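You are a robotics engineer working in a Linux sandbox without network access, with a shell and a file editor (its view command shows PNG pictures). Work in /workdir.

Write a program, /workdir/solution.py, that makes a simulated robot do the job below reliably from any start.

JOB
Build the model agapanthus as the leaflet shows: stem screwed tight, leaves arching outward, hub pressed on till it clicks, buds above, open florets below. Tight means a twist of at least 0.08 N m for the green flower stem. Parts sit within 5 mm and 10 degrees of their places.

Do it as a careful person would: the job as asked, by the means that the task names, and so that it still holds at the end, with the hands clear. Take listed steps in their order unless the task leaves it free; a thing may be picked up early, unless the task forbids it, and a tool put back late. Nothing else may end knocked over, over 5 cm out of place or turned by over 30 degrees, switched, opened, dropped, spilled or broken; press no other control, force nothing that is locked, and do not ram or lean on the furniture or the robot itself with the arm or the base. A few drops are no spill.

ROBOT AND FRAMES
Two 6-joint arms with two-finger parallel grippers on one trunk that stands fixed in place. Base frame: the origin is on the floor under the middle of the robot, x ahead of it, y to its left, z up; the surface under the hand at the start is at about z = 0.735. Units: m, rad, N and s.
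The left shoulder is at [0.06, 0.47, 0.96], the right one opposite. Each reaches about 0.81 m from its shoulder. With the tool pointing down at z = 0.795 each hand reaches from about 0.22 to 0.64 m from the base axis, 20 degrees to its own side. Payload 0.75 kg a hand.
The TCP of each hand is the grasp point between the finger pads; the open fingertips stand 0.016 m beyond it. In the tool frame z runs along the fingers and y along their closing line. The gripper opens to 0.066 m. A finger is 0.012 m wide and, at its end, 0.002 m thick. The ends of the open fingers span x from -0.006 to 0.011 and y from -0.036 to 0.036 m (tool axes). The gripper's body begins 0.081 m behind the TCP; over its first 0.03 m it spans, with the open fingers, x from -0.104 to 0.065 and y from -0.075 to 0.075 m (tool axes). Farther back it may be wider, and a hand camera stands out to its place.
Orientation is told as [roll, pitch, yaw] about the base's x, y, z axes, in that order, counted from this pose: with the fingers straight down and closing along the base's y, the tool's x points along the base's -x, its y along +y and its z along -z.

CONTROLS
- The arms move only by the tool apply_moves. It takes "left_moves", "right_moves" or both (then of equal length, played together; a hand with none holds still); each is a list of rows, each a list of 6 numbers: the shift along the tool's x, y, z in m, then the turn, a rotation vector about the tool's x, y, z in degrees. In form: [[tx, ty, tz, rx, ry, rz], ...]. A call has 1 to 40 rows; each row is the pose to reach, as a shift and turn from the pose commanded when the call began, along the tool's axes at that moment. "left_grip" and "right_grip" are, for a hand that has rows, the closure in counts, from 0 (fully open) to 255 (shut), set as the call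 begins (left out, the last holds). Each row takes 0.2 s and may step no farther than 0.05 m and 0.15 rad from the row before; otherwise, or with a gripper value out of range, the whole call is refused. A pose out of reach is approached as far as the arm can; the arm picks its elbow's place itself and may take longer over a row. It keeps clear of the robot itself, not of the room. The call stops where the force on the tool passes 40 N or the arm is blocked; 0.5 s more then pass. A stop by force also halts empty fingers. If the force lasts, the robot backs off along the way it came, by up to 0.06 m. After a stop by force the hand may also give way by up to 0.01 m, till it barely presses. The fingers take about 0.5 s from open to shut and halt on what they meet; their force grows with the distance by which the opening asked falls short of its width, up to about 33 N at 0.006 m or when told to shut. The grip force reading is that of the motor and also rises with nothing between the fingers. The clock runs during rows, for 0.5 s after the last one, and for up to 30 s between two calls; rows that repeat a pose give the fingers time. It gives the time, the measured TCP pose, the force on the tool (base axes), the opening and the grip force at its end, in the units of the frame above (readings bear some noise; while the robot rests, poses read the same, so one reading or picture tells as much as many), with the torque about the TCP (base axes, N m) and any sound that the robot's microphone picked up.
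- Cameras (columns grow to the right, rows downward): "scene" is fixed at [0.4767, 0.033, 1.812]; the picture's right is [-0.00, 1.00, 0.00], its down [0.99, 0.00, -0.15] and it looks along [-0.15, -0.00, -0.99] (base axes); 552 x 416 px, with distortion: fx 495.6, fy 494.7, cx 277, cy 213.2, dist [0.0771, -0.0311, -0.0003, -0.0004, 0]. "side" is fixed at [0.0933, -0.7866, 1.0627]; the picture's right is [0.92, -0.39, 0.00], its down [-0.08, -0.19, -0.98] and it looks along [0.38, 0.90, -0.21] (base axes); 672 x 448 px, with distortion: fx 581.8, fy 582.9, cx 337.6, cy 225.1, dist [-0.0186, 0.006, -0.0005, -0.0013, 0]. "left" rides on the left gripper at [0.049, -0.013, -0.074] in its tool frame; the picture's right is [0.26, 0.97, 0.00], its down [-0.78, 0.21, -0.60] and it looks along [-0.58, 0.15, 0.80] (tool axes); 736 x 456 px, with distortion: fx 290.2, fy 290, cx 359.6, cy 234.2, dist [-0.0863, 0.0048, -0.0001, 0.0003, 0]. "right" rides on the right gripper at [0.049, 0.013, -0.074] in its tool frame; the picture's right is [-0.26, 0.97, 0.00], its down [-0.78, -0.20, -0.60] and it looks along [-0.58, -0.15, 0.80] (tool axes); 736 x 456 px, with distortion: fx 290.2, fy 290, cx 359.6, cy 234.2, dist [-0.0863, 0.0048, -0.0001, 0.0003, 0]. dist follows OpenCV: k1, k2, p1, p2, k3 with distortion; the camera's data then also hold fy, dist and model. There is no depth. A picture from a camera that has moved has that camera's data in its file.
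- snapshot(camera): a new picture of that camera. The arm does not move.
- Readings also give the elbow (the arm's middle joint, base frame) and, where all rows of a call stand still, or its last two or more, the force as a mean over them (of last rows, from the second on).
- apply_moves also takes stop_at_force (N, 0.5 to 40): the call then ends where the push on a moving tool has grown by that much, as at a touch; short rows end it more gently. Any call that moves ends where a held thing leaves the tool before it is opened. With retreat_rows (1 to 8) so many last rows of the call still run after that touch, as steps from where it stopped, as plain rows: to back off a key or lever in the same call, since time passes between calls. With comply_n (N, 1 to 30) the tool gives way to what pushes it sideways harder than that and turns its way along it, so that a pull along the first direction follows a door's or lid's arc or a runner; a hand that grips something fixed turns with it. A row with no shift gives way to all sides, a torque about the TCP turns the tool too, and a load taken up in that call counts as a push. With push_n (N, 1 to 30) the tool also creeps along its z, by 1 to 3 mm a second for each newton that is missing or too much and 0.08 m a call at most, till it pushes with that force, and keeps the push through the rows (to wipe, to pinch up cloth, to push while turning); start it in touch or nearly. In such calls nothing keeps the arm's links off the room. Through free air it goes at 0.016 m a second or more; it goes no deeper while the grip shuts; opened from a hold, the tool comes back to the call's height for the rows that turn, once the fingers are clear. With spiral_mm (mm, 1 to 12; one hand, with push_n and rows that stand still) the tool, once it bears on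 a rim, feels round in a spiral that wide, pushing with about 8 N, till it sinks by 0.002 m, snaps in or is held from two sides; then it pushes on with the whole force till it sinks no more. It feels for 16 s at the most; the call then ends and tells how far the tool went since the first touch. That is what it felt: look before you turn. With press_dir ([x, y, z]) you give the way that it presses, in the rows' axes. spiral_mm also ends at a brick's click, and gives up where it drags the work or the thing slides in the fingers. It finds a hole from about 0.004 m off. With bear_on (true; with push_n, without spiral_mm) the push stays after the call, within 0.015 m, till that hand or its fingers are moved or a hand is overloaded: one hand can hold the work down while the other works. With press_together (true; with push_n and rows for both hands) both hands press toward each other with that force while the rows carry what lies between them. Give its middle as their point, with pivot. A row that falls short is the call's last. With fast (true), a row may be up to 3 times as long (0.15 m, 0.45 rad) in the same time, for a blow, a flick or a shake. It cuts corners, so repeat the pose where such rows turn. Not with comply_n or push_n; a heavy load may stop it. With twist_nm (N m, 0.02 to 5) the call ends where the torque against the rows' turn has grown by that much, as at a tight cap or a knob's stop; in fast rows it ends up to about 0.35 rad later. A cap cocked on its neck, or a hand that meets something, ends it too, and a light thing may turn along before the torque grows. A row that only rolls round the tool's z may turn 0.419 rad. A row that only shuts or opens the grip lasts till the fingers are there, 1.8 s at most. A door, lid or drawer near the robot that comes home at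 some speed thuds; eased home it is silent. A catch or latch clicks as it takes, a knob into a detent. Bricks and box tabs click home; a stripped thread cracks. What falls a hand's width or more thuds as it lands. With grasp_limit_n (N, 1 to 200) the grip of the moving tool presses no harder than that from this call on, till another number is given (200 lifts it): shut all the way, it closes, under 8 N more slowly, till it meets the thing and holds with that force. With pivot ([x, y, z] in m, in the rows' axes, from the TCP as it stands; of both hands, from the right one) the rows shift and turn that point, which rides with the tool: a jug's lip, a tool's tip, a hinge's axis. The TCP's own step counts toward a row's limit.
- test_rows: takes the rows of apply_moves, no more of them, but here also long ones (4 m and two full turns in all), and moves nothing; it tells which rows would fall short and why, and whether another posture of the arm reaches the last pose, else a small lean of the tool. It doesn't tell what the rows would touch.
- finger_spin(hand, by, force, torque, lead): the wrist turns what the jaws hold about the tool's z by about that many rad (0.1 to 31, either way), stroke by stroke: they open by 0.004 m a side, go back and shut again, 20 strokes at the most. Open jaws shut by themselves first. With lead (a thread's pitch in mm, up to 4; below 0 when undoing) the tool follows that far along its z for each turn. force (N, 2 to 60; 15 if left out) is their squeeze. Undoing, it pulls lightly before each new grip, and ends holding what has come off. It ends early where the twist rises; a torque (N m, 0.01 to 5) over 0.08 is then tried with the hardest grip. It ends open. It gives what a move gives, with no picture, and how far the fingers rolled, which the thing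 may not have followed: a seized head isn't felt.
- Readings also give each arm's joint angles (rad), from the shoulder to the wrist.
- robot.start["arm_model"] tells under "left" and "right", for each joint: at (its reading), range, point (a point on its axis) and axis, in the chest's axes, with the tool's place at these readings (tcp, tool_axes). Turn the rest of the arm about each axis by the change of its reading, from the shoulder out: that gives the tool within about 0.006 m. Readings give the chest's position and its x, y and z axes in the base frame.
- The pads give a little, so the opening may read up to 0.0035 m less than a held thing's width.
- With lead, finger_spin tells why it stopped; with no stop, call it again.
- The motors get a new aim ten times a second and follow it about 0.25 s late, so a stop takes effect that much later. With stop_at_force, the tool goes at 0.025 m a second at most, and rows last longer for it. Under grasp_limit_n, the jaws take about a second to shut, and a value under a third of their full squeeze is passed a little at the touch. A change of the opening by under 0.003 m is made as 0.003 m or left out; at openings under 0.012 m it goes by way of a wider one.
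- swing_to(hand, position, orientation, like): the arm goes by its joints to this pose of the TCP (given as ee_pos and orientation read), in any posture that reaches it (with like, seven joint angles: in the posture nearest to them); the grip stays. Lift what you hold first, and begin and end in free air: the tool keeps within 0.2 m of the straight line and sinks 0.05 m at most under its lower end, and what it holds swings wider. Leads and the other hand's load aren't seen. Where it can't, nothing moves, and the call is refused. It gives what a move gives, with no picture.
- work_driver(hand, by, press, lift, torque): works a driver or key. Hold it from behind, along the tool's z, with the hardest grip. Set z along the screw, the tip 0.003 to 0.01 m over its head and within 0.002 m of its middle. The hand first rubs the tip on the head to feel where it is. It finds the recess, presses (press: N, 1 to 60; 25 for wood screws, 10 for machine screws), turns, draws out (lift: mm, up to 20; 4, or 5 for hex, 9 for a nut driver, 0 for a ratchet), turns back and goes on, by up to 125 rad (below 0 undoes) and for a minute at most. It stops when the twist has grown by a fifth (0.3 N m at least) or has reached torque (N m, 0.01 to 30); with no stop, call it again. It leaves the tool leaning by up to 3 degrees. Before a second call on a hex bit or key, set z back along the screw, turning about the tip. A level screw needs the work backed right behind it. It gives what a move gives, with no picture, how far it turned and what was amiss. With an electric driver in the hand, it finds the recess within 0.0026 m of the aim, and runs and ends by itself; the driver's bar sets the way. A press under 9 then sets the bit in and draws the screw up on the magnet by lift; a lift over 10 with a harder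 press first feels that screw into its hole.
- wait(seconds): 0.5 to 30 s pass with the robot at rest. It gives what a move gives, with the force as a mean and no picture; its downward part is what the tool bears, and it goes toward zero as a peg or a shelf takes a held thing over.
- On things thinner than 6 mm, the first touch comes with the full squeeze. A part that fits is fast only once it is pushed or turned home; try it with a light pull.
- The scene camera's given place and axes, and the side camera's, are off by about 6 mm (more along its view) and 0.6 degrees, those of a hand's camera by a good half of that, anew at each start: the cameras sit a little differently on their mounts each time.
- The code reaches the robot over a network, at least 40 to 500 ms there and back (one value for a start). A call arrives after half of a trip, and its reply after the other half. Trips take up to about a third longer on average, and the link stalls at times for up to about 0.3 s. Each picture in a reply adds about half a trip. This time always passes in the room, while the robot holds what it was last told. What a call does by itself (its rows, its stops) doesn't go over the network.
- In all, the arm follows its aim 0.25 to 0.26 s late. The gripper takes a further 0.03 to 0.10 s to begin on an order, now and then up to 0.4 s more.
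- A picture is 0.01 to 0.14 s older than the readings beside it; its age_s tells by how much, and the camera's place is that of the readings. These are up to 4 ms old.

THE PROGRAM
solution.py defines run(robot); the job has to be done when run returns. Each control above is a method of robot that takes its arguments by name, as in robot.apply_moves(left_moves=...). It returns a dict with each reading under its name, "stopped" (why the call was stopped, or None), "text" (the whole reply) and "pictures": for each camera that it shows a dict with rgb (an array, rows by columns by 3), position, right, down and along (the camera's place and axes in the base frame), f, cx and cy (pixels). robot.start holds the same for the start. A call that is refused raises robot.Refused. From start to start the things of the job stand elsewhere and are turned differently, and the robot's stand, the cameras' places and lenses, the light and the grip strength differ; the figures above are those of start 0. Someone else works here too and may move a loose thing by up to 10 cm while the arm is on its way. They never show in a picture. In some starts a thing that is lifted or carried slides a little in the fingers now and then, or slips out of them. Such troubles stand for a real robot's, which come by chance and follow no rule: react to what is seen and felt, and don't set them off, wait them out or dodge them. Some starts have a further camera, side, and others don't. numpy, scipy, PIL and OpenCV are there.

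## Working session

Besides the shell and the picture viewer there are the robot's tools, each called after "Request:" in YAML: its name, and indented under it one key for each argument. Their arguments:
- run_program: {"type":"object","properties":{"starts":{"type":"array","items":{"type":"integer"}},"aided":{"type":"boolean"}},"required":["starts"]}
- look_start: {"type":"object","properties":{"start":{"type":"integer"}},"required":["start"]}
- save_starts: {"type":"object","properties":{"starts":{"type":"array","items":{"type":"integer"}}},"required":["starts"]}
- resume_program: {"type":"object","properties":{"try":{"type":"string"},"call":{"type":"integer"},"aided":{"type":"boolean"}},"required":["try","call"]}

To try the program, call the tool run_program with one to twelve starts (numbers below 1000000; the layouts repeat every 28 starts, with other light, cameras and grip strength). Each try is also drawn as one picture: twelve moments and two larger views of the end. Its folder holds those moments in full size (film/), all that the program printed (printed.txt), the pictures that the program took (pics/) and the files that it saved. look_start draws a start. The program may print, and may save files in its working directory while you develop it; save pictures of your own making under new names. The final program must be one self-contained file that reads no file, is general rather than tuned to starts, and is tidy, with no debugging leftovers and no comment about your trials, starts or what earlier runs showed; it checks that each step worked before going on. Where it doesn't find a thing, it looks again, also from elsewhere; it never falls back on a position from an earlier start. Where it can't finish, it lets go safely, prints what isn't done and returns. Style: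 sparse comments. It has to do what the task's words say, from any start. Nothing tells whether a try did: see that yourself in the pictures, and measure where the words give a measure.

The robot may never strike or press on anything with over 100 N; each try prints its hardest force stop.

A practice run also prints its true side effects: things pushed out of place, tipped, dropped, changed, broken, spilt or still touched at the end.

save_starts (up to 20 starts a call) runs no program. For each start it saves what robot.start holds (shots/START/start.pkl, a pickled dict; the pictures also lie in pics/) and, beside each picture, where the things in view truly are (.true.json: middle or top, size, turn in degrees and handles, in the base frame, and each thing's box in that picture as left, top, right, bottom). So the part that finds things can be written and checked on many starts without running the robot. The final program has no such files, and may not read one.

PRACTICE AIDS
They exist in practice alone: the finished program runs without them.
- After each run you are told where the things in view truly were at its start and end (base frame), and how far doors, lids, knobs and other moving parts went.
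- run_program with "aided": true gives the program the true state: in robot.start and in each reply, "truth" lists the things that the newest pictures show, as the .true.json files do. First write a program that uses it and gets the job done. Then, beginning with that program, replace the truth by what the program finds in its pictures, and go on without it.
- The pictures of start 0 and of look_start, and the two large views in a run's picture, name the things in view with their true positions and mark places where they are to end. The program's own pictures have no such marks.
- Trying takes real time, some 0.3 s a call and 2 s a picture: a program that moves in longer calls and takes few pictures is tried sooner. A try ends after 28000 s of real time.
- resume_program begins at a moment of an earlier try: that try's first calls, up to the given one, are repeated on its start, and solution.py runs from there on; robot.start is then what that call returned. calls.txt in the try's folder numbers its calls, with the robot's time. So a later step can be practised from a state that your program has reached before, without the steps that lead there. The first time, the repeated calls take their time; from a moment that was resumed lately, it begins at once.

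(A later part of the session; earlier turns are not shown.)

```bash
cd /workdir; cat src/37_find.py src/40_plan.py src/45_grips.py
```

```text
# ----------------------------------------------------------- finding things

STANDING = np.array([2e-4, 2e-4, 0.2, 0.01, 0.01, 1e-4])
LOOSE = np.array([0.2, 0.2, 0.2, 0.01, 0.01, 0.005])
CELL = 0.0025
FIELD = np.arange(0.14, 0.86, CELL), np.arange(-0.62, 0.72, CELL)


def fit_mount(rig, view):
    """Ties a hand's camera to the fingertips that it sees."""
    arm, opening = rig.arms[view.name], view.openings[view.name]
    bodies = [finger(*rings, tone=tone, side=side, opening=opening)
              for side in (1, -1) for rings, tone in (((TIP, KNUCKLE), 'black'), (FINGER_ROOT, None))]
    fingers = Thing(Kind('fingers', *bodies), np.eye(4), view.name)
    view.robot = []
    lines = fit(rig, {fingers: np.repeat([0.005, 0.004], 3)}, [view], [], (36, 20, 10, 5, 4, 4))
    if agreement(lines[fingers]) < 0.7:
        return False
    arm.given_mount = inv(fingers.T) @ arm.mount
    arm.set(np.zeros(18))
    at = 18 * HANDS.index(view.name) + np.arange(12, 18)
    at_tips = np.c_[skew(arm.mount[:3, 3]), np.eye(3)] / 0.0004
    rig.certainty[np.ix_(at, at)] += at_tips.T @ at_tips
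    return True


def best_views(views, X, count, blockers=()):
    """The views that show the points X best, from different sides."""
    def worth(view):
        seen = view.at(view.free, view.project(X)) * ~hidden(view.T[:3, 3], X, blockers)
        return seen.mean() ** 2 * view.focal[0] / norm(view.T[:3, 3] - X.mean(0))

    worths, chosen = np.array([worth(view) for view in views]), []
    sides = np.array([view.T[:3, 3] for view in views]) - X.mean(0)
    while len(chosen) < count and worths.max() > 15:
        chosen.append(worths.argmax())
        worths *= np.minimum(angle(sides, sides[chosen[-1]]) / 0.4, 1) ** 0.5
    return [views[k] for k in chosen]


def outposts(thing):
    skin = thing.mesh.skin
    return carry(thing.T, skin[::len(skin) // 40])


def settle(rig, thing, views, known, spread=LOOSE, reaches=(6, 3, 2)):
    """Fits a thing to its best views; returns how well it agrees with them."""
    views = best_views(views, outposts(thing), 4, [(t.mesh, t.T) for t in known if t is not thing and not t.holder])
    return agreement(fit(rig, {thing: spread}, views, known, reaches)[thing]) if views else 0.0


def find_bench(points):
    """The pose of the table with its leaflet, from the landmarks on the leaflet."""
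    x, y, z = points[(points[:, 2] > TABLE + 0.03) & (points[:, 2] < TABLE + 0.3) & (np.abs(points[:, 0] - 0.65) < 0.25)].T
    if len(x) < 30:
        return None
    foot = x - (z - TABLE) * np.tan(LEAN)
    slants = foot - np.linspace(-0.3, 0.3, 31)[:, None] * y
    on = np.abs(slants - np.median(slants, 1, keepdims=True)) < 0.005
    on = on[on.sum(1).argmax()]
    line, middle = np.polyfit(y[on], foot[on], 1), np.percentile(y[on], [1, 99]).mean()
    return Thing(BENCH, pose(axis_rot(2, -np.arctan(line[0])), [np.polyval(line, middle), middle, TABLE]))


def overhead(views, tone, height):
    """The mean of the views' maps of a tone, laid on a level plane."""
    X = grid(*FIELD, (height,)).astype(np.float32)
    total, count = 0, 0.3
    for view in views:
        uv = view.project(X).astype(np.float32).reshape(len(FIELD[0]), -1, 2)
        seen = cv2.remap(view.free, uv, None, cv2.INTER_NEAREST)
        total, count = total + seen * (cv2.remap(view.map(tone), uv, None, cv2.INTER_LINEAR) / 255), count + seen
    return (total / count).astype(np.float32)


def footprint(kind):
    """What the plinth's edges, or a board's wood, look like from above."""
    span = np.arange(-1, 1.001, 1 / np.ceil((kind.mesh.radius + 0.02) / CELL))
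    cells = grid(span, span) * (len(span) - 1) / 2 * CELL
    if kind is PLINTH:
        near, far = np.sort(np.abs(cells), 1).T
        lines = 3.0 * ((np.abs(far - 0.032) < CELL) & (near < 0.009)) + (np.abs(far - 0.05) < CELL / 2)
        blank = (lines == 0) & (far < 0.047) & (far > 0.014)
        pattern = lines / lines.sum() - blank / blank.sum()
    else:
        off = cKDTree(kind.mesh.skin[:, :2]).query(cells)[0]
        pattern = 2.5 * (off < 0.004) - 1.5 * (off < 0.02)
    return pattern.reshape(len(span), -1).astype(np.float32)


def find_stand(rig, kind, views, known):
    """Looks for the plinth, the rack or the board."""
    plan = overhead(views, *(('edge', TABLE + 0.0394) if kind is PLINTH else ('wood', TABLE + 0.018)))
    for stand in known:
        if stand.kind in (BOARD, RACK) and kind is not PLINTH:
            cells = (carry(stand.T, 1.05 * stand.mesh.skin)[:, :2] - [FIELD[0][0], FIELD[1][0]]) / CELL
            cv2.fillConvexPoly(plan, cv2.convexHull(cells[:, ::-1].astype(np.int32)), 0)
    pattern, guesses = footprint(kind), []
    for degrees in range(0, 90 if kind is PLINTH else 180, 4):
        match = cv2.filter2D(plan, -1, ndimage.rotate(pattern, degrees, reshape=False, order=1), borderType=cv2.BORDER_CONSTANT)
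        i, j = np.unravel_index(match.argmax(), match.shape)
        guesses.append((match[i, j], pose(axis_rot(2, np.radians(degrees)), [FIELD[0][i], FIELD[1][j], TABLE])))
    T = max(guesses, key=lambda guess: guess[0])[1]
    things = [Thing(kind, T @ spin(k * np.pi / 2)) for k in range(4 if kind is RACK else 1)]
    scores = [settle(rig, thing, views, known, STANDING, (12, 6, 3)) for thing in things]
    return things[np.argmax(scores)] if max(scores) > 0.5 else None


class Colours:
    """What the views show of green and blue, apart from the things that are known."""

    def __init__(self, views, known):
        self.views, self.known, self.open = views, known, {}
        for view, tone in itertools.product(views, ('green', 'blue')):
            clouds = [carry(thing.seen_in(view), skin) for thing in known
                      for k, (skin, body) in enumerate(zip(thing.mesh.skins, thing.mesh.bodies))
                      if (k > 0 if thing.kind is BENCH else tone in thing.mesh.probes and (body[2] or 'blue') == tone)]
            self.open[view, tone] = view.free & (1 - view.shade(clouds, 1))

    def share(self, tone, X, views, blur=0):
        """For each point, how much of the tone the views show there."""
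        total, count = 0, 0.6
        for view in views:
            uv = view.project(X)
            seen = view.at(self.open[view, tone], uv)
            image = cv2.dilate(view.map(tone), np.ones((2 * blur + 1,) * 2))
            total, count = total + seen * (view.at(image, uv) / 255), count + seen
        return total / count

    def likeness(self, kind, T, views, blur=0):
        shares = [self.share(tone, carry(T, probes), views, blur) for tone, probes in kind.mesh.probes.items()]
        return np.mean([(share ** 2).mean(-1) for share in shares], 0) ** 0.5

    def seeds(self, tone):
        """Points in the room where unexplained patches of a tone meet."""
        points = [np.zeros((0, 3))]
        for view in self.views:
            _, _, stats, centres = cv2.connectedComponentsWithStats((view.map(tone) > 128) & self.open[view, tone])
            large = [k for k in 1 + np.argsort(-stats[1:, 4])[:12] if stats[k, 4] > 12]
            for ray in view.rays(centres[large]) if large else ():
                lengths = (TABLE + np.arange(0.004, 0.3, 0.004) - view.T[2, 3]) / ray[2]
                points.append(view.T[:3, 3] + lengths[lengths > 0.05, None] * ray)
        points = np.concatenate(points)
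        points = points[np.all([(points[:, k] > FIELD[k][0]) & (points[:, k] < FIELD[k][-1]) for k in (0, 1)], 0)]
        share = self.share(tone, points, self.views, 2) - 0.5 * (points[:, 2] - TABLE)
        while len(points) and share.max() > 0.35:
            seed = points[share.argmax()]
            yield seed
            share[norm(points - seed, axis=1) < 0.022] = 0

    def pose_at(self, kind, seed, tone, rng):
        """The pose around a seed in which a part covers most of its colours."""
        around = seed + grid(*[(-0.015, 0, 0.015)] * 2, (0.003,))
        views = best_views(self.views, around, 5, [(t.mesh, t.T) for t in self.known if not t.holder])
        R = np.r_[Rotation.random(700, rng).as_matrix(), rng.choice(kind.rests, 500)[:, :3, :3], np.tile(np.eye(3), (200, 1, 1))]
        R = axis_rot(2, rng.uniform(0, 2 * np.pi, len(R))) @ R
        anchors = rng.choice(kind.mesh.probes[tone], (2, len(R))).mean(0)
        T = pose(R, seed - (R @ anchors[..., None])[..., 0])
        for size, keep in ((1, 60), (0.8, 30), (0.6, 20), (0.4, 10), (0.25, 6), (0.15, 4), (0, 1)) if views else ():
            sunk = np.maximum(TABLE - 0.004 - carry(T, kind.mesh.probes['green'])[..., 2].min(1), 0)
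            T = T[np.argsort(15 * sunk - self.likeness(kind, T, views, int(size > 0.7)))[:keep]]
            change = size * rng.normal(size=(480 // keep, keep, 6)) * np.repeat([0.25, 0.004], 3)
            change[0] = 0
            T = (T @ pose(rot(change[..., :3].reshape(-1, 3)).reshape(-1, keep, 3, 3), change[..., 3:] + kind.centre)
                 @ shift(-kind.centre)).reshape(-1, 4, 4)
        return T[0]


def find_part(rig, kind, views, known, rng):
    """Looks for a part that is not among the known things, wherever and however it lies."""
    colours, tone = Colours(views, known), list(kind.mesh.probes)[-1]
    for seed in itertools.islice(colours.seeds(tone), 5):
        T = colours.pose_at(kind, seed, tone, rng)
        things = [Thing(kind, T)]
        if kind is HUB:
            foot = carry(T, kind.centre) - kind.centre
            things += [Thing(kind, shift(foot) @ spin(np.radians(turn))) for turn in (0, 18, 36, 54)]
        scores = []
        for thing in things:
            scores.append(settle(rig, thing, views, known))
            if scores[-1] > 0.8:
                break
        if max(scores) > 0.6:
            return things[np.argmax(scores)]
    return None


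def find_at(rig, kind, places, views, known):
    """The parts that stand at some of the given places."""
    colours, found = Colours(views, known), []
    for T in places[colours.likeness(kind, places, views, 1) > 0.5]:
        thing = Thing(kind, T)
        if settle(rig, thing, views, known, [0.05, 0.05, 0.05, 0.002, 0.002, 0.001], (4, 2)) > 0.6:
            found.append(thing)
    return found


# ---------------------------------------------------- clearance and routes

STAND = Mesh(block(-100, 195, -620, 620, 760, 840), *[block(-40, 150, y - 85, y + 85, 840, 985) for y in (-470, 470)], grain=0.015)
LEVERS = np.array([0.6, 0.6, 0.45, 0.2, 0.22, 0.12])
HORIZON = 0.03


class Failure(Exception):
    """A step didn't work out."""


def comfort(q, stretch):
    """How far postures are from the arm's limits: positive if usable, 1 if well inside."""
    limits = np.minimum(q - Q_LOW, Q_HIGH - q).min(-1)
    return np.min([(limits - 0.1) / 0.25, (0.595 - stretch) / 0.03, (stretch - 0.22) / 0.05,
                   (q[..., 4] - 0.25) / 0.3, (1.85 - q[..., 4]) / 0.1, np.ones_like(stretch)], 0)


def distance(a, b):
    return norm((a - b) * LEVERS, axis=-1)


class Room:
    """Clouds of points that an arm has to keep clear of."""

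    def __init__(self, clouds, floor=TABLE):
        self.tree = cKDTree(np.concatenate([STAND.skin, *clouds]), 32, balanced_tree=False)
        self.floor = floor

    def gaps(self, centres, radii):
        gaps = np.minimum(centres[..., 2] - self.floor - radii, HORIZON)
        for group in (radii <= 0.016, radii > 0.016):
            if group.any():
                near = self.tree.query(centres[..., group, :], distance_upper_bound=HORIZON + radii[group].max())[0]
                gaps[..., group] = np.minimum(gaps[..., group], near - radii[group])
        return gaps

    def clearance(self, T, balls):
        return self.gaps(carry(T, balls[:, :3]), balls[:, 3]).min(-1)

    def arm_clearance(self, calibration, q, balls):
        tool, elbow, wrist = chain(calibration.hand, q + calibration.zeros)
        forearm = wrist[..., None, :] + np.linspace(0, 0.8, 6)[:, None] * (elbow - wrist)[..., None, :]
        return np.minimum(self.clearance(calibration.base @ tool, balls), self.gaps(forearm, np.full(6, 0.042)).min(-1))

    def route(self, calibration, start, goal, balls, rng):
        """Joint angles, closely spaced, along a free way from start to goal, and the clearance at each."""
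        ends = np.array([start, goal])
        at_ends = self.arm_clearance(calibration, ends, balls)
        tools = calibration.tool(ends)

        def spare(q):
            gaps = self.arm_clearance(calibration, q, balls)
            away = norm(calibration.tool(q)[:, None, :3, 3] - tools[:, :3, 3], axis=2)
            return gaps, gaps - np.minimum((at_ends - 0.003 + 0.15 * away).min(1), 0.018)

        def leg(a, b):
            return np.linspace(a, b, 2 + int(np.abs((b - a) * LEVERS).sum() / 0.012))[1:]

        nodes, checked = ends, {}
        for count in (0, 60, 200, 400):
            share = rng.choice([0, 0, 1, 1, 0.25, 0.5, 0.5, 0.75], (count, 1))
            near = start + share * (goal - start) + rng.normal(size=(count, 6)) * count * 2e-4 / LEVERS * rng.random((count, 1))
            T = calibration.tool(near) @ shift(-0.12 * rng.random((count, 1)) * EZ)
            q, stretch = calibration.joints(shift(rng.random((count, 3)) * [-0.08, 0, 0.25]) @ T)
            q = np.r_[q[stretch < 0.6], near - rng.random((count, 1)) * [0, 0.6, 0, 0, 0, 0]]
            q = q[((q > Q_LOW + 0.05) & (q < Q_HIGH - 0.05)).all(1) & (q[:, 4] > 0.2) & (q[:, 4] < 1.85) & (q[:, 2] > 0.5)]
            nodes = np.r_[nodes, q[spare(q)[1] > 0]]
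            costs = distance(nodes[:, None], nodes) + 0.05
            for _ in range(1 + count // 2):
                for (a, b), gaps in checked.items():
                    if gaps is None:
                        costs[a, b] = costs[b, a] = 0
                before = dijkstra(costs, indices=1, return_predecessors=True)[1]
                if before[0] < 0:
                    break
                way = [0]
                while way[-1] != 1:
                    way.append(before[way[-1]])
                legs = list(itertools.pairwise(way))
                for a, b in legs:
                    if (a, b) not in checked:
                        gaps, margin = spare(leg(nodes[a], nodes[b]))
                        checked[a, b] = gaps if margin.min() >= 0 else None
                if all(checked[pair] is not None for pair in legs):
                    return (np.concatenate([leg(nodes[a], nodes[b]) for a, b in legs]),
                            np.concatenate([checked[pair] for pair in legs]))
        raise Failure('no free way for the %s arm' % calibration.hand)


def viewpoints(calibration, targets, distances, rng, count=1500, lowest=0.15):
    """Postures that show one of the targets in the free part of the hand's picture, and their cameras' poses."""
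    height, turn = rng.uniform(lowest, 1, count), rng.uniform(0, 2 * np.pi, count)
    back = np.c_[np.sqrt(1 - height[:, None] ** 2) * np.c_[np.cos(turn), np.sin(turn)], height]
    eye = rng.choice(np.atleast_2d(targets), count) + rng.uniform(*distances, (count, 1)) * back
    sight = np.c_[rng.uniform(-0.3, 0.3, count), rng.uniform(-0.45, -0.25, count), np.ones(count)]
    camera = pose(frame(-back, rng.normal(size=(count, 3))) @ flipped(frame(sight, EX)), eye)
    q, stretch = calibration.joints(camera @ inv(calibration.mount))
    usable = comfort(q, stretch) > 0
    return q[usable], camera[usable]


# ------------------------------------------------------------------- grips

Grip = namedtuple('Grip', 'tool width opening dislike')


def pinches(at, width, leans, turns=(0,), dislike=0.0, play=10, within=np.eye(4), pad=PAD):
    """Grips on a point of a part (mm), with the fingers leaning from its axis and turned about it (degrees).

    A positive lean puts the hand's camera on the side of the part's foot.
    """
    point = within @ shift(np.array(at) / 1000)
    return [Grip(point @ spin(np.radians(turn)) @ spin(np.radians(lean), 1) @ spin(np.pi, 0) @ shift(-pad),
                 width / 1000, (width + play) / 1000, dislike + (lean < 0)) for lean in leans for turn in turns]


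GRIPS = {
    PLINTH: pinches((0, 0, 48), 5.9, (0, 15, 30, 45), range(0, 360, 15)),
    STEM: pinches((0, 0, 120), 13.2, (0,), pad=0.008 * EZ) + pinches((0, 0, 110), 13.2, (30, 45, 60, 75, 90), dislike=0.5),
    LEAF: pinches((0, 0, 32), 2.8, (35, 45, 55, 65, 80), (90, 270)) + pinches((2, 0, 46), 18.7, (20, 35, 50), dislike=0.5),
    HUB: pinches((0, 0, 52), 9.2, (0,), range(0, 360, 18), play=5),
    BUD: pinches((0, 0, 32), 4.4, (45, 55, 65, 80, 95)),
    FLORET: pinches((0, 0, 30), 4.5, (55, 65, 80, 95, 110)),
}


class Options:
    """Ways for an arm to visit tool poses: for each grip several, each a short run of poses.

    Their costs are first guessed from the postures alone, and checked against the room only as needed.
    """

    def __init__(self, arm, room, poses, balls, extra=0.0):
        self.arm, self.room, self.poses, self.balls = arm, room, poses, balls
        self.q, stretch = arm.calibration.joints(poses)
        ease = comfort(self.q, stretch).min(-1)
        usable = (ease > 0) & (np.ptp(self.q, axis=2).max(-1) < 0.9)
        self.costs = np.where(usable, (1 - ease) ** 2 + 0.1 * np.abs(self.q[:, :, 0, 3::2]).sum(-1) + extra, np.inf)
        self.checked = ~usable

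    def settled(self, grip):
        """Checks the grip's most promising options; true if the cheapest had been checked before."""
        order = np.argsort(self.costs[grip], kind='stable')
        if self.checked[grip, order[0]]:
            return True
        some = order[~self.checked[grip, order]][:3]
        gaps = self.room.arm_clearance(self.arm.calibration, self.q[grip, some], self.balls(grip)).min(-1)
        self.costs[grip, some] += np.where(gaps > 0, 3 * ramp(gaps, 0.009, 0) ** 2, np.inf)
        self.checked[grip, some] = True
        return False


def cheapest(dislikes, *stages):
    """The cost and number of the grip that suits all stages best, and the option to take at each."""
    while True:
        totals = dislikes + sum(stage.costs.min(1) for stage in stages)
        grip = totals.argmin()
        if np.isinf(totals[grip]) or all([stage.settled(grip) for stage in stages]):
            return totals[grip], grip, *[stage.costs[grip].argmin() for stage in stages]


def visits(parts, tools, ways, backs):
    """Runs of tool poses for each grip and part pose: drawn back along the fingers, at the part, and shifted along `ways`."""
    at = (parts @ tools[:, None])[:, :, None]
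    return np.concatenate([at @ shift(-np.outer(backs, EZ)), at, shift(ways) @ at], 2)


def turned(T, kind):
    """All poses that look the same as the poses T."""
    turns = spin(np.radians(np.arange(0, 360, 10 if kind.round else 360)))
    return (np.reshape(T, (-1, 1, 4, 4)) @ turns).reshape(-1, 4, 4)
```

```bash
cd /workdir; cat src/50_motion.py src/55_survey.py src/60_handle.py
```

```text
# ------------------------------------------------------------------ motion

OPEN = 0.0659
STIFFNESS = np.array([43.0, 265, 227, 78, 37, 10.4])


class Arm:
    """One arm. Its joints sag and stick, so what it is told (its aim) is kept apart from where it is (q)."""
    SAG = np.array([0, 45, 18, 78, 40, 0]) / 1000
    STICKING = np.array([2.5, 8.5, 8, 3, 5, 4.5]) / 1000
    STICKING_UNDER_LOAD = np.array([0, 19, 0, 0, 0, 0]) / 1000
    LEAST_TURN = np.array([0.7, 2, 2, 2, 2, 2]) / 1000

    def __init__(self, body, hand):
        self.body, self.hand, self.calibration = body, hand, body.rig.arms[hand]
        self.q = self.aim = self.opening = self.force = self.torque = self.load = None
        self.aim_known = False
        self.bias, self.correction = np.zeros(6), np.eye(4)

    @property
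    def other(self):
        return self.body.arms[OTHER[self.hand]]

    @property
    def tool(self):
        return self.correction @ self.calibration.tool(self.q)

    def joints(self, T):
        return self.calibration.joints(inv(self.correction) @ T)

    def balls(self, opening=None):
        balls = hand_balls(self.opening if opening is None else opening)
        return balls if self.load is None else np.r_[balls, load_balls(self.load.kind, self.load.T)]

    def cloud(self, q=None):
        """Points on the arm and its load, as it stands or at the joint angles q."""
        q = self.q if q is None else q
        tool = self.calibration.tool(q)
        meshes = arm_meshes(self.hand, q + self.calibration.zeros, tool, self.opening)
        meshes += [(self.load.mesh, tool @ self.load.T)] if self.load else []
        return np.concatenate([carry(T, mesh.skin) for mesh, T in meshes])

    def lag(self, q, way):
        """How far beyond their aim the joints come to rest after turning in the directions `way`."""
        tool, elbow, wrist = chain(self.hand, q[..., None, :] + 1e-5 * np.eye(7, 6))
        height = 0.35 * elbow[..., 2] + 0.55 * wrist[..., 2] + 0.45 * tool[..., 2, 3]
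        load = (height[..., 6:] - height[..., :6]) / 1e-5
        return self.bias + self.SAG * load - (self.STICKING + self.STICKING_UNDER_LOAD * np.abs(load)) * way

    def lose_aim(self, way=0):
        self.aim, self.aim_known = self.q - self.lag(self.q, way), False

    def send(self, aims, **options):
        """Runs through joint aims, with further rows where they lie too far apart."""
        aims = np.r_[[self.aim], aims]
        while True:
            poses = fk(self.hand, aims)
            steps = twist_to(poses[:-1], poses[1:])
            long = np.nonzero((norm(steps[:, :3], axis=1) > 0.148) | (norm(steps[:, 3:], axis=1) > 0.049))[0]
            if not len(long):
                break
            aims = np.insert(aims, long + 1, (aims[long] + aims[long + 1]) / 2, 0)
        for first in range(1, len(aims), 40):
            rows = twist_to(np.eye(4), inv(poses[first - 1]) @ poses[first:first + 40])
            options[self.hand + '_moves'] = np.c_[rows[:, 3:], np.degrees(rows[:, :3])].tolist()
            reply = self.body.call('apply_moves', **options)
            self.aim = aims[first:first + 40][-1]
            trouble = reply['stopped'] or next((reply[key] for key in reply if 'out of reach' in key), None)
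            if trouble:
                self.lose_aim()
                raise Failure('the %s arm stopped: %s' % (self.hand, trouble))

    def regain_aim(self):
        T = fk(self.hand, self.aim)
        self.body.call('swing_to', hand=self.hand, position=T[:3, 3].tolist(), like=np.insert(self.aim, 2, 0).tolist(),
                       orientation=Rotation.from_matrix(T[:3, :3] @ DOWN).as_euler('xyz').tolist())
        self.aim_known = True

    def travel(self, goal, room):
        """Goes to the joint angles `goal` by a free way, the more slowly the closer things are."""
        path, gaps = room.route(self.calibration, self.q, goal, self.balls(), self.body.rng)
        poses = fk(self.hand, np.r_[[self.q], path])
        steps = twist_to(poses[:-1], poses[1:])
        pace = np.clip(gaps / HORIZON, 0.25, 1) ** 1.3
        rows = np.r_[0, np.cumsum(np.maximum(norm(steps[:, :3], axis=1) / 0.13, norm(steps[:, 3:], axis=1) / 0.04) / pace)]
        marks = np.linspace(0, rows[-1], 2 + int(rows[-1]))
        marks = np.r_[marks[:-1], marks[-1] - marks[1] * np.array([0.4, 0.1, 0])]
        path = np.stack([np.interp(marks, rows, joint) for joint in np.r_[[self.q], path].T], 1)
        aims = path[1:] - self.lag(path[1:], np.tanh(np.diff(path, axis=0) / np.diff(marks)[:, None].clip(1e-6) / 0.002))
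        if not self.aim_known:
            freest = np.interp(marks[1:], rows[1:], gaps).argmax()
            self.send(aims[:freest + 1])
            self.regain_aim()
            aims = aims[freest:]
        self.send(np.r_[aims, aims[-1:], [goal - self.lag(goal, 0)]])
        self.bias, self.correction = np.zeros(6), np.eye(4)

    def drive(self, path, learning=0.0, force=(0, 0, 0), point=PAD):
        """Follows a short joint path, while a point of the tool pushes with a force."""
        torques = jacobian(self.hand, self.q + self.calibration.zeros).T @ np.r_[np.cross(self.tool[:3, :3] @ point, force), force]
        self.send(path - self.lag(path, np.clip((path[-1] - self.q) / self.LEAST_TURN, -1, 1)) + torques / STIFFNESS)
        self.bias = np.clip(self.bias + learning * np.clip(self.q - path[-1], -0.006, 0.006), -0.012, 0.012)

    def step(self, goal, stride=0.0025, **manner):
        """Moves the tool straight to a pose nearby."""
        twist = twist_to(self.tool, goal)
        count = 1 + int(max(norm(twist[3:]), 0.08 * norm(twist[:3])) / stride)
        path = self.joints(nudged(self.tool, np.linspace(0, 1, count + 1)[1:, None] * twist))[0]
        self.drive(self.q + wrap(path - self.q), **manner)

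    def nudge(self, move, point=PAD, learning=0.3):
        """Shifts a point of the tool by a few millimetres without the shoulder, which sticks the most."""
        J = jacobian(self.hand, self.q + self.calibration.zeros)
        J = np.r_[0.03 * J[:3], J[3:] - skew(self.tool[:3, :3] @ point) @ J[:3]] * [1, 0, 1, 1, 1, 1]
        goal = self.q + np.linalg.pinv(J) @ np.r_[0, 0, 0, move]
        self.drive(np.linspace(self.q, goal, 2 + int(norm(move) / 0.0025))[1:], learning)

    def reach(self, goal, tolerance=0.001, point=PAD, tries=8, stride=0.0025):
        """Brings a point of the tool to where the pose `goal` puts it; returns how far off it stays."""
        for _ in range(tries):
            miss = carry(goal, point) - carry(self.tool, point)
            if norm(miss) > 0.0045 or norm(twist_to(self.tool, goal)[:3]) > 0.04:
                self.step(goal, stride, learning=0.15)
            elif norm(miss) > tolerance:
                self.nudge(0.8 * miss, point)
        return norm(carry(goal, point) - carry(self.tool, point))

    def grip(self, opening, **options):
        counts = int(np.clip(round(255 * (1 - opening / OPEN)), 0, 255))
        if abs(opening - self.opening) > 0.001 or not opening:
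            self.send([self.aim], **{self.hand + '_grip': counts}, **options)


class Body:
    """The robot: its arms, its cameras and its microphone."""

    def __init__(self, robot):
        self.robot, self.rng = robot, np.random.default_rng(0)
        pictures = robot.start['pictures']
        self.mounts = {hand: inv(read_pose(robot.start, hand)) @ given_pose(pictures[hand]) for hand in HANDS}
        self.rig = Rig(self.mounts)
        self.arms = {hand: Arm(self, hand) for hand in HANDS}
        self.fixed = {name: Station((0.012, 0.008), given_pose(pictures[name])) for name in pictures if name not in HANDS}
        self.sounds = []
        self.read(robot.start)
        for arm in self.arms.values():
            arm.lose_aim()

    def read(self, reply):
        for hand, arm in self.arms.items():
            arm.q, arm.opening = read_joints(reply, hand), reply[hand + '_opening']
            arm.force, arm.torque = np.array(reply[hand + '_force']), np.array(reply[hand + '_ft_torque'])
        self.sounds += [str(value) for key, value in reply.items() if 'sound' in key or 'hear' in key]

    def call(self, control, **arguments):
        try:
            reply = getattr(self.robot, control)(**arguments)
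        except self.robot.Refused as refusal:
            raise Failure('%s was refused: %s' % (control, refusal)) from None
        if 'left_ee_pos' in reply:
            self.read(reply)
        return reply

    def look(self, *cameras):
        pictures = {name: self.call('snapshot', camera=name)['pictures'][name] for name in cameras}
        stations = dict(self.fixed)
        for hand, arm in self.arms.items():
            if hand in pictures:
                arm.q = sharpened(hand, arm.q, given_pose(pictures[hand]) @ inv(self.mounts[hand]))
            stations[hand] = Station((0.0015, 0.0005), calibration=arm.calibration, q=arm.q)
        openings = {hand: arm.opening for hand, arm in self.arms.items()}
        return [View(picture, name, stations, openings) for name, picture in pictures.items()]


# ------------------------------------------------------------------ survey

KIT = {BOARD: 1, RACK: 1, PLINTH: 1, STEM: 1, LEAF: 4, BUD: 6, HUB: 1, FLORET: 5}
HOMES = {STEM: (RACK, RACK_PEGS), LEAF: (RACK, RACK_SLOTS), BUD: (BOARD, BOARD_HOLES)}
PARKED = np.array([-0.15, -0.35, 1.75, 0, 1.35, 0])


class Workplace:
    """What is known about the things on the table, and the looking that keeps it up to date."""

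    def __init__(self, body):
        self.body, self.rig, self.arms, self.rng = body, body.rig, body.arms, body.rng
        self.things = []

    def all(self, kind):
        return [thing for thing in self.things if thing.kind is kind]

    def one(self, kind):
        if not self.all(kind):
            raise Failure('the %s was not found' % kind.name)
        return self.all(kind)[0]

    def missing(self):
        return [kind for kind, count in KIT.items() if len(self.all(kind)) < count]

    def room(self, arm=None, without=(), more=()):
        """The obstacles; for an arm, with the other arm among them. What is still unknown is given a wide berth."""
        clouds = [carry(thing.T, thing.mesh.skin) for thing in self.things if not thing.holder and thing not in without]
        if arm is not None:
            clouds.append(arm.other.cloud())
        if not self.all(BENCH):
            clouds.append(grid((0.58,), np.arange(-0.7, 0.7, 0.015), np.arange(TABLE, 1.6, 0.015)))
        return Room(clouds + list(more), TABLE if self.all(PLINTH) and self.all(RACK) else TABLE + 0.17)

    def park(self, arm):
        if distance(arm.q, PARKED) > 0.03:
            arm.travel(PARKED, self.room(arm))

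    def tour(self, arm, targets, distances, count, lowest):
        """Pictures of the targets from postures that differ widely."""
        room = self.room(arm)
        q, _ = viewpoints(arm.calibration, targets, distances, self.rng, 4000, lowest)
        q = q[(np.abs(q[:, 3]) < 1.7) & (np.abs(q[:, 5]) < 2.3)][:300]
        q = q[room.arm_clearance(arm.calibration, q, arm.balls()) >= HORIZON - 1e-3]
        stops, views = list(q[spread_out(q * [3, 3, 3, 1, 2, 0.7], count)]) if len(q) else [], []
        while stops:
            try:
                arm.travel(stops.pop(np.argmin(distance(np.array(stops), arm.q))), room)
            except Failure:
                continue
            views += self.body.look(arm.hand)
        return views

    def calibrate(self):
        """Learns the arms' errors from pictures of the leaflet and the table; returns those pictures."""
        views, untied = [], set(HANDS)
        for arm in self.arms.values():
            self.park(arm)
        for _ in range(3):
            for hand, arm in self.arms.items():
                views += self.tour(arm, [0.62, 0.05, TABLE + 0.1], (0.24, 0.45), 8, 0.3)
                if hand in untied and fit_mount(self.rig, self.body.look(hand)[0]):
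                    untied.remove(hand)
                for x, y in ((0.45, 0.08), (0.6, 0.38), (0.33, 0.33)):
                    views += self.peek(arm, [x, 0.07 - SIDE[hand] * y, TABLE], (0.28, 0.36), 0.8)
                self.park(arm)
            for view in views:
                vars(view).pop('free', None)
                for station in view.stations.values():
                    station.refresh()
            landmarks = Landmarks(views)
            fitting = landmarks.adjust(self.rig)
            if all(sum(n >= 25 for n, view in zip(fitting, views) if view.name == hand) >= 6 for hand in HANDS):
                bench = find_bench(landmarks.points)
                if bench and not untied:
                    self.rig.keep()
                    self.things.append(bench)
                    return views
        raise Failure('the arms could not be calibrated')

    def peek(self, arm, target, distances, lowest):
        """A picture of the target from a posture near the present one; none if it can't be had."""
        room = self.room(arm)
        q, _ = viewpoints(arm.calibration, target, distances, self.rng, 400, lowest)
        q = q[np.argsort(distance(q, arm.q))[:60]]
        for goal in q[room.arm_clearance(arm.calibration, q, arm.balls()) > 0.025][:2]:
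            try:
                arm.travel(goal, room)
                return self.body.look(arm.hand)
            except Failure:
                continue
        return []

    def search(self, views):
        """Adds whatever is missing and shows in the views."""
        for kind in self.missing():
            if kind in (BOARD, RACK, PLINTH):
                self.things += filter(None, [find_stand(self.rig, kind, views, self.things)])
            elif kind in HOMES:
                for stand in self.all(HOMES[kind][0]):
                    found = find_at(self.rig, kind, stand.T @ HOMES[kind][1], views, self.things)
                    self.things += found[:KIT[kind] - len(self.all(kind))]
        for kind in (FLORET, BUD, HUB, STEM, LEAF):
            while kind in self.missing() and (part := find_part(self.rig, kind, views, self.things, self.rng)):
                self.things.append(part)

    def survey(self):
        views = self.calibrate() + self.body.look(*self.body.fixed)
        bench = self.one(BENCH)
        fit(self.rig, {bench: STANDING * [1, 1, 0.05, 0.3, 3, 1]}, views[::-2], [], (24, 12, 6, 4))
        self.search(views)
        stands = [bench] + self.all(BOARD) + self.all(RACK) + self.all(PLINTH)
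        fit(self.rig, dict.fromkeys(stands, STANDING), views, self.things, (4, 2), learn=True)
        self.rig.keep()
        for thing in self.things:
            if thing not in stands:
                settle(self.rig, thing, views, self.things, reaches=(4, 2))


# ---------------------------------------------------------------- handling

AT_REST = np.array([0.03, 0.03, 0.03, 0.002, 0.002, 0.0005])
UPRIGHT = np.array([0.002, 0.002, 0.03, 0.002, 0.002, 0.0005])
IN_HAND = np.array([0.03, 0.15, 0.03, 0.005, 0.001, 0.005])
BACKS = (0.036, 0.016)
HOVER = 0.016


class Seat:
    """Where a part belongs: its equally good poses on the thing that takes it, and how deep it goes in."""

    def __init__(self, name, kind, base, poses, depth):
        self.name, self.kind, self.base, self.depth = name, kind, base, depth
        self.local = turned(poses, kind)
        self.part = None

    @property
    def poses(self):
        return self.base.T @ self.local

    @property
    def T(self):
        return self.base.T @ self.local[0]

    def offset(self, T):
        """How far a part at the pose T is from home: aside, along the axis, and turned."""
        local = inv(self.poses) @ T
        turn = angle(local[0, :3, 2], EZ) if self.kind.round else norm(rotvec(local[:, :3, :3]), axis=1).min()
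        return norm(local[0, :2, 3]), local[0, 2, 3], turn


class Handler:
    """Takes parts up and brings them to their seats, under the eyes of both hands."""

    def __init__(self, place):
        self.place, self.body, self.rig, self.arms, self.rng = place, place.body, place.rig, place.arms, place.rng

    def takings(self, arm, thing, grips):
        poses = visits(turned(thing.T, thing.kind), np.array([grip.tool for grip in grips]), np.outer((0.02, 0.04), EZ), BACKS)
        return Options(arm, self.place.room(without=[thing]), poses, lambda k: hand_balls(grips[k].opening))

    def placings(self, arm, seat, thing, grips):
        ways = np.outer((seat.depth / 2, seat.depth + HOVER), seat.T[:3, 2])
        poses = visits(seat.poses, np.array([grip.tool for grip in grips]), ways, BACKS)
        return Options(arm, self.place.room(without=[thing]), poses, lambda k: hand_balls(grips[k].opening))

    def make_way(self, arm, postures):
        if Room([arm.other.cloud()], 0).arm_clearance(arm.calibration, postures, arm.balls()).min() < 0.02:
            self.place.park(arm.other)

    def go(self, arm, q):
        try:
            arm.travel(q, self.place.room(arm))
        except Failure:
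            self.place.park(arm.other)
            arm.travel(q, self.place.room(arm))

    def measure(self, arm, spreads, views, reaches=(10, 5, 3, 2)):
        """Fits things to views, the last of which shows the arm as it stands; returns how well each agrees."""
        outlines = fit(self.rig, spreads, views, self.place.things, reaches)
        arm.correction = views[-1].stations[arm.hand].tool @ inv(arm.calibration.tool(arm.q))
        return [agreement(outlines[thing]) for thing in spreads]

    def watch(self, arm, mouth, postures, thing):
        """Brings the other hand's camera to where it sees a mouth and what enters it, across the arm's own line of sight."""
        watcher, axis = arm.other, mouth[:3, 2]
        watcher.grip(OPEN)
        room = self.place.room(more=[arm.cloud(q) for q in postures])
        points = carry(mouth, np.r_[grid((-0.007, 0.007), (-0.007, 0.007), (0.001,)), np.outer(np.arange(0.002, 0.04, 0.007), EZ)])
        blockers = [(t.mesh, t.T) for t in self.place.things if t is not thing and not t.holder]
        blockers += arm_meshes(arm.hand, postures[-1] + arm.calibration.zeros, arm.calibration.tool(postures[-1]), arm.opening)
        across = unit(np.cross(axis, arm.calibration.camera(postures[-1])[:3, 3] - mouth[:3, 3]))
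        lowest = 0.35 if mouth[2, 3] < TABLE + 0.1 else 0.0
        q, cameras = viewpoints(watcher.calibration, points.mean(0), (0.13, 0.26), self.rng, 3000, lowest)
        sight = carry(inv(watcher.calibration.camera(watcher.q)), points.mean(0))
        if abs(sight[0]) < 0.4 * sight[2] and abs(sight[1] / sight[2] + 0.3) < 0.2:
            q, cameras = np.r_[q, [watcher.q]], np.r_[cameras, [watcher.calibration.camera(watcher.q)]]
        rays, way = cameras[:, :3, 3] - mouth[:3, 3], distance(q, watcher.q)
        costs = 6 * norm(rays, axis=1) + 0.8 / (0.25 + np.abs(unit(rays) @ across)) + 0.5 * way + 0.2 * (way > 0)
        some = np.argsort(costs)[:250]
        some = some[room.arm_clearance(watcher.calibration, q[some], watcher.balls()) > 0.022][:60]
        if not len(some):
            raise Failure('the %s hand finds no place to watch from' % watcher.hand)
        unseen = np.array([hidden(cameras[k, :3, 3], points, blockers).mean() for k in some])
        goal = q[some[np.argmin(costs[some] + 4 * unseen)]]
        if distance(goal, watcher.q) > 0:
            self.make_way(watcher, goal)
            self.go(watcher, goal)

    def grasp(self, arm, thing, grip, postures):
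        """Closes the hand on a thing, by the run of postures of one of its takings."""
        tool = inv(thing.T) @ arm.calibration.tool(postures[len(BACKS)])
        self.make_way(arm, postures)
        arm.grip(grip.opening)
        self.go(arm, postures[0])
        views = []
        for back, stride in ((0.014, 0.005), (0, 0.002)):
            views += self.body.look(arm.hand)
            if self.measure(arm, {thing: UPRIGHT if thing.kind is PLINTH else AT_REST}, views)[0] < 0.45:
                raise Failure('the %s is not where it was' % thing.kind.name)
            arm.reach(thing.T @ tool @ shift(-back * EZ), 0.0012, tries=4, stride=stride)
        arm.grip(0)
        if not max(grip.width - 0.004, 0.0005) < arm.opening < grip.width + 0.003:
            raise Failure('the fingers missed the %s' % thing.kind.name)

    def lift(self, arm, thing):
        thing.T, thing.holder, arm.load = inv(arm.tool) @ thing.T, arm.hand, thing
        arm.step(shift(0.04 * EZ) @ arm.tool, 0.004)
        if self.measure(arm, {thing: IN_HAND}, self.body.look(arm.hand))[0] < 0.45:
            raise Failure('the %s is not in the hand as expected' % thing.kind.name)

    def release(self, arm, opening):
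        thing, arm.load = arm.load, None
        if thing:
            thing.T, thing.holder = arm.tool @ thing.T, None
        arm.grip(opening)
        arm.step(arm.tool @ shift(-BACKS[0] * EZ), 0.004)

    def offer(self, arm, seat, grip):
        """Carries the load to just above its seat; returns which of the seat's poses it is to take."""
        thing = arm.load
        options = self.placings(arm, seat, thing, [grip._replace(tool=inv(thing.T))])
        cost, _, n = cheapest(np.zeros(1), options)
        if np.isinf(cost):
            raise Failure('the %s cannot be brought to its seat as it is held' % thing.kind.name)
        self.watch(arm, seat.T @ shift(seat.depth * EZ), options.q[0, n, ::2], thing)
        self.go(arm, options.q[0, n, -1])
        return n

    def sight(self, arm, seat):
        """Measures the load and its seat in both hands' pictures."""
        scores = self.measure(arm, {arm.load: IN_HAND, seat.base: UPRIGHT}, self.body.look(*HANDS))
        if min(scores) < 0.4:
            raise Failure('the %s or its seat is not where it should be' % arm.load.kind.name)
        return seat.offset(arm.tool @ arm.load.T)

    def above(self, arm, seat, n, height):
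        """The tool pose that holds the load at a height over its home."""
        return seat.poses[n] @ shift(height * EZ) @ inv(arm.load.T)

    def align(self, arm, seat, n, tolerance):
        self.sight(arm, seat)
        arm.reach(self.above(arm, seat, n, seat.depth + 0.007), 0.001, arm.load.T[:3, 3], 4)
        self.sight(arm, seat)
        arm.reach(self.above(arm, seat, n, seat.depth + 0.0018), tolerance, arm.load.T[:3, 3])

    def slide(self, arm, thing, spot):
        """Drags a heavy thing that the hand has gripped over the table, taking up a part of its weight."""
        start, pull = arm.tool, 1.0
        move = np.r_[spot - thing.T[:2, 3], 0]
        for _ in range(60):
            done = (arm.tool[:3, 3] - start[:3, 3]) @ unit(move)
            if done > norm(move) - 0.004:
                break
            ahead = min(0.012, norm(move) - done)
            arm.step(shift((done + ahead) * unit(move)) @ start, 0.004, force=pull * unit(move) + 5 * EZ)
            made = (arm.tool[:3, 3] - start[:3, 3]) @ unit(move) - done
            pull = np.clip(pull + 0.7 * np.clip(1 - made / ahead, -1, 1), 0, 10)
        thing.T = shift((arm.tool[:3, 3] - start[:3, 3]) * [1, 1, 0]) @ thing.T
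        arm.step(arm.tool)
```

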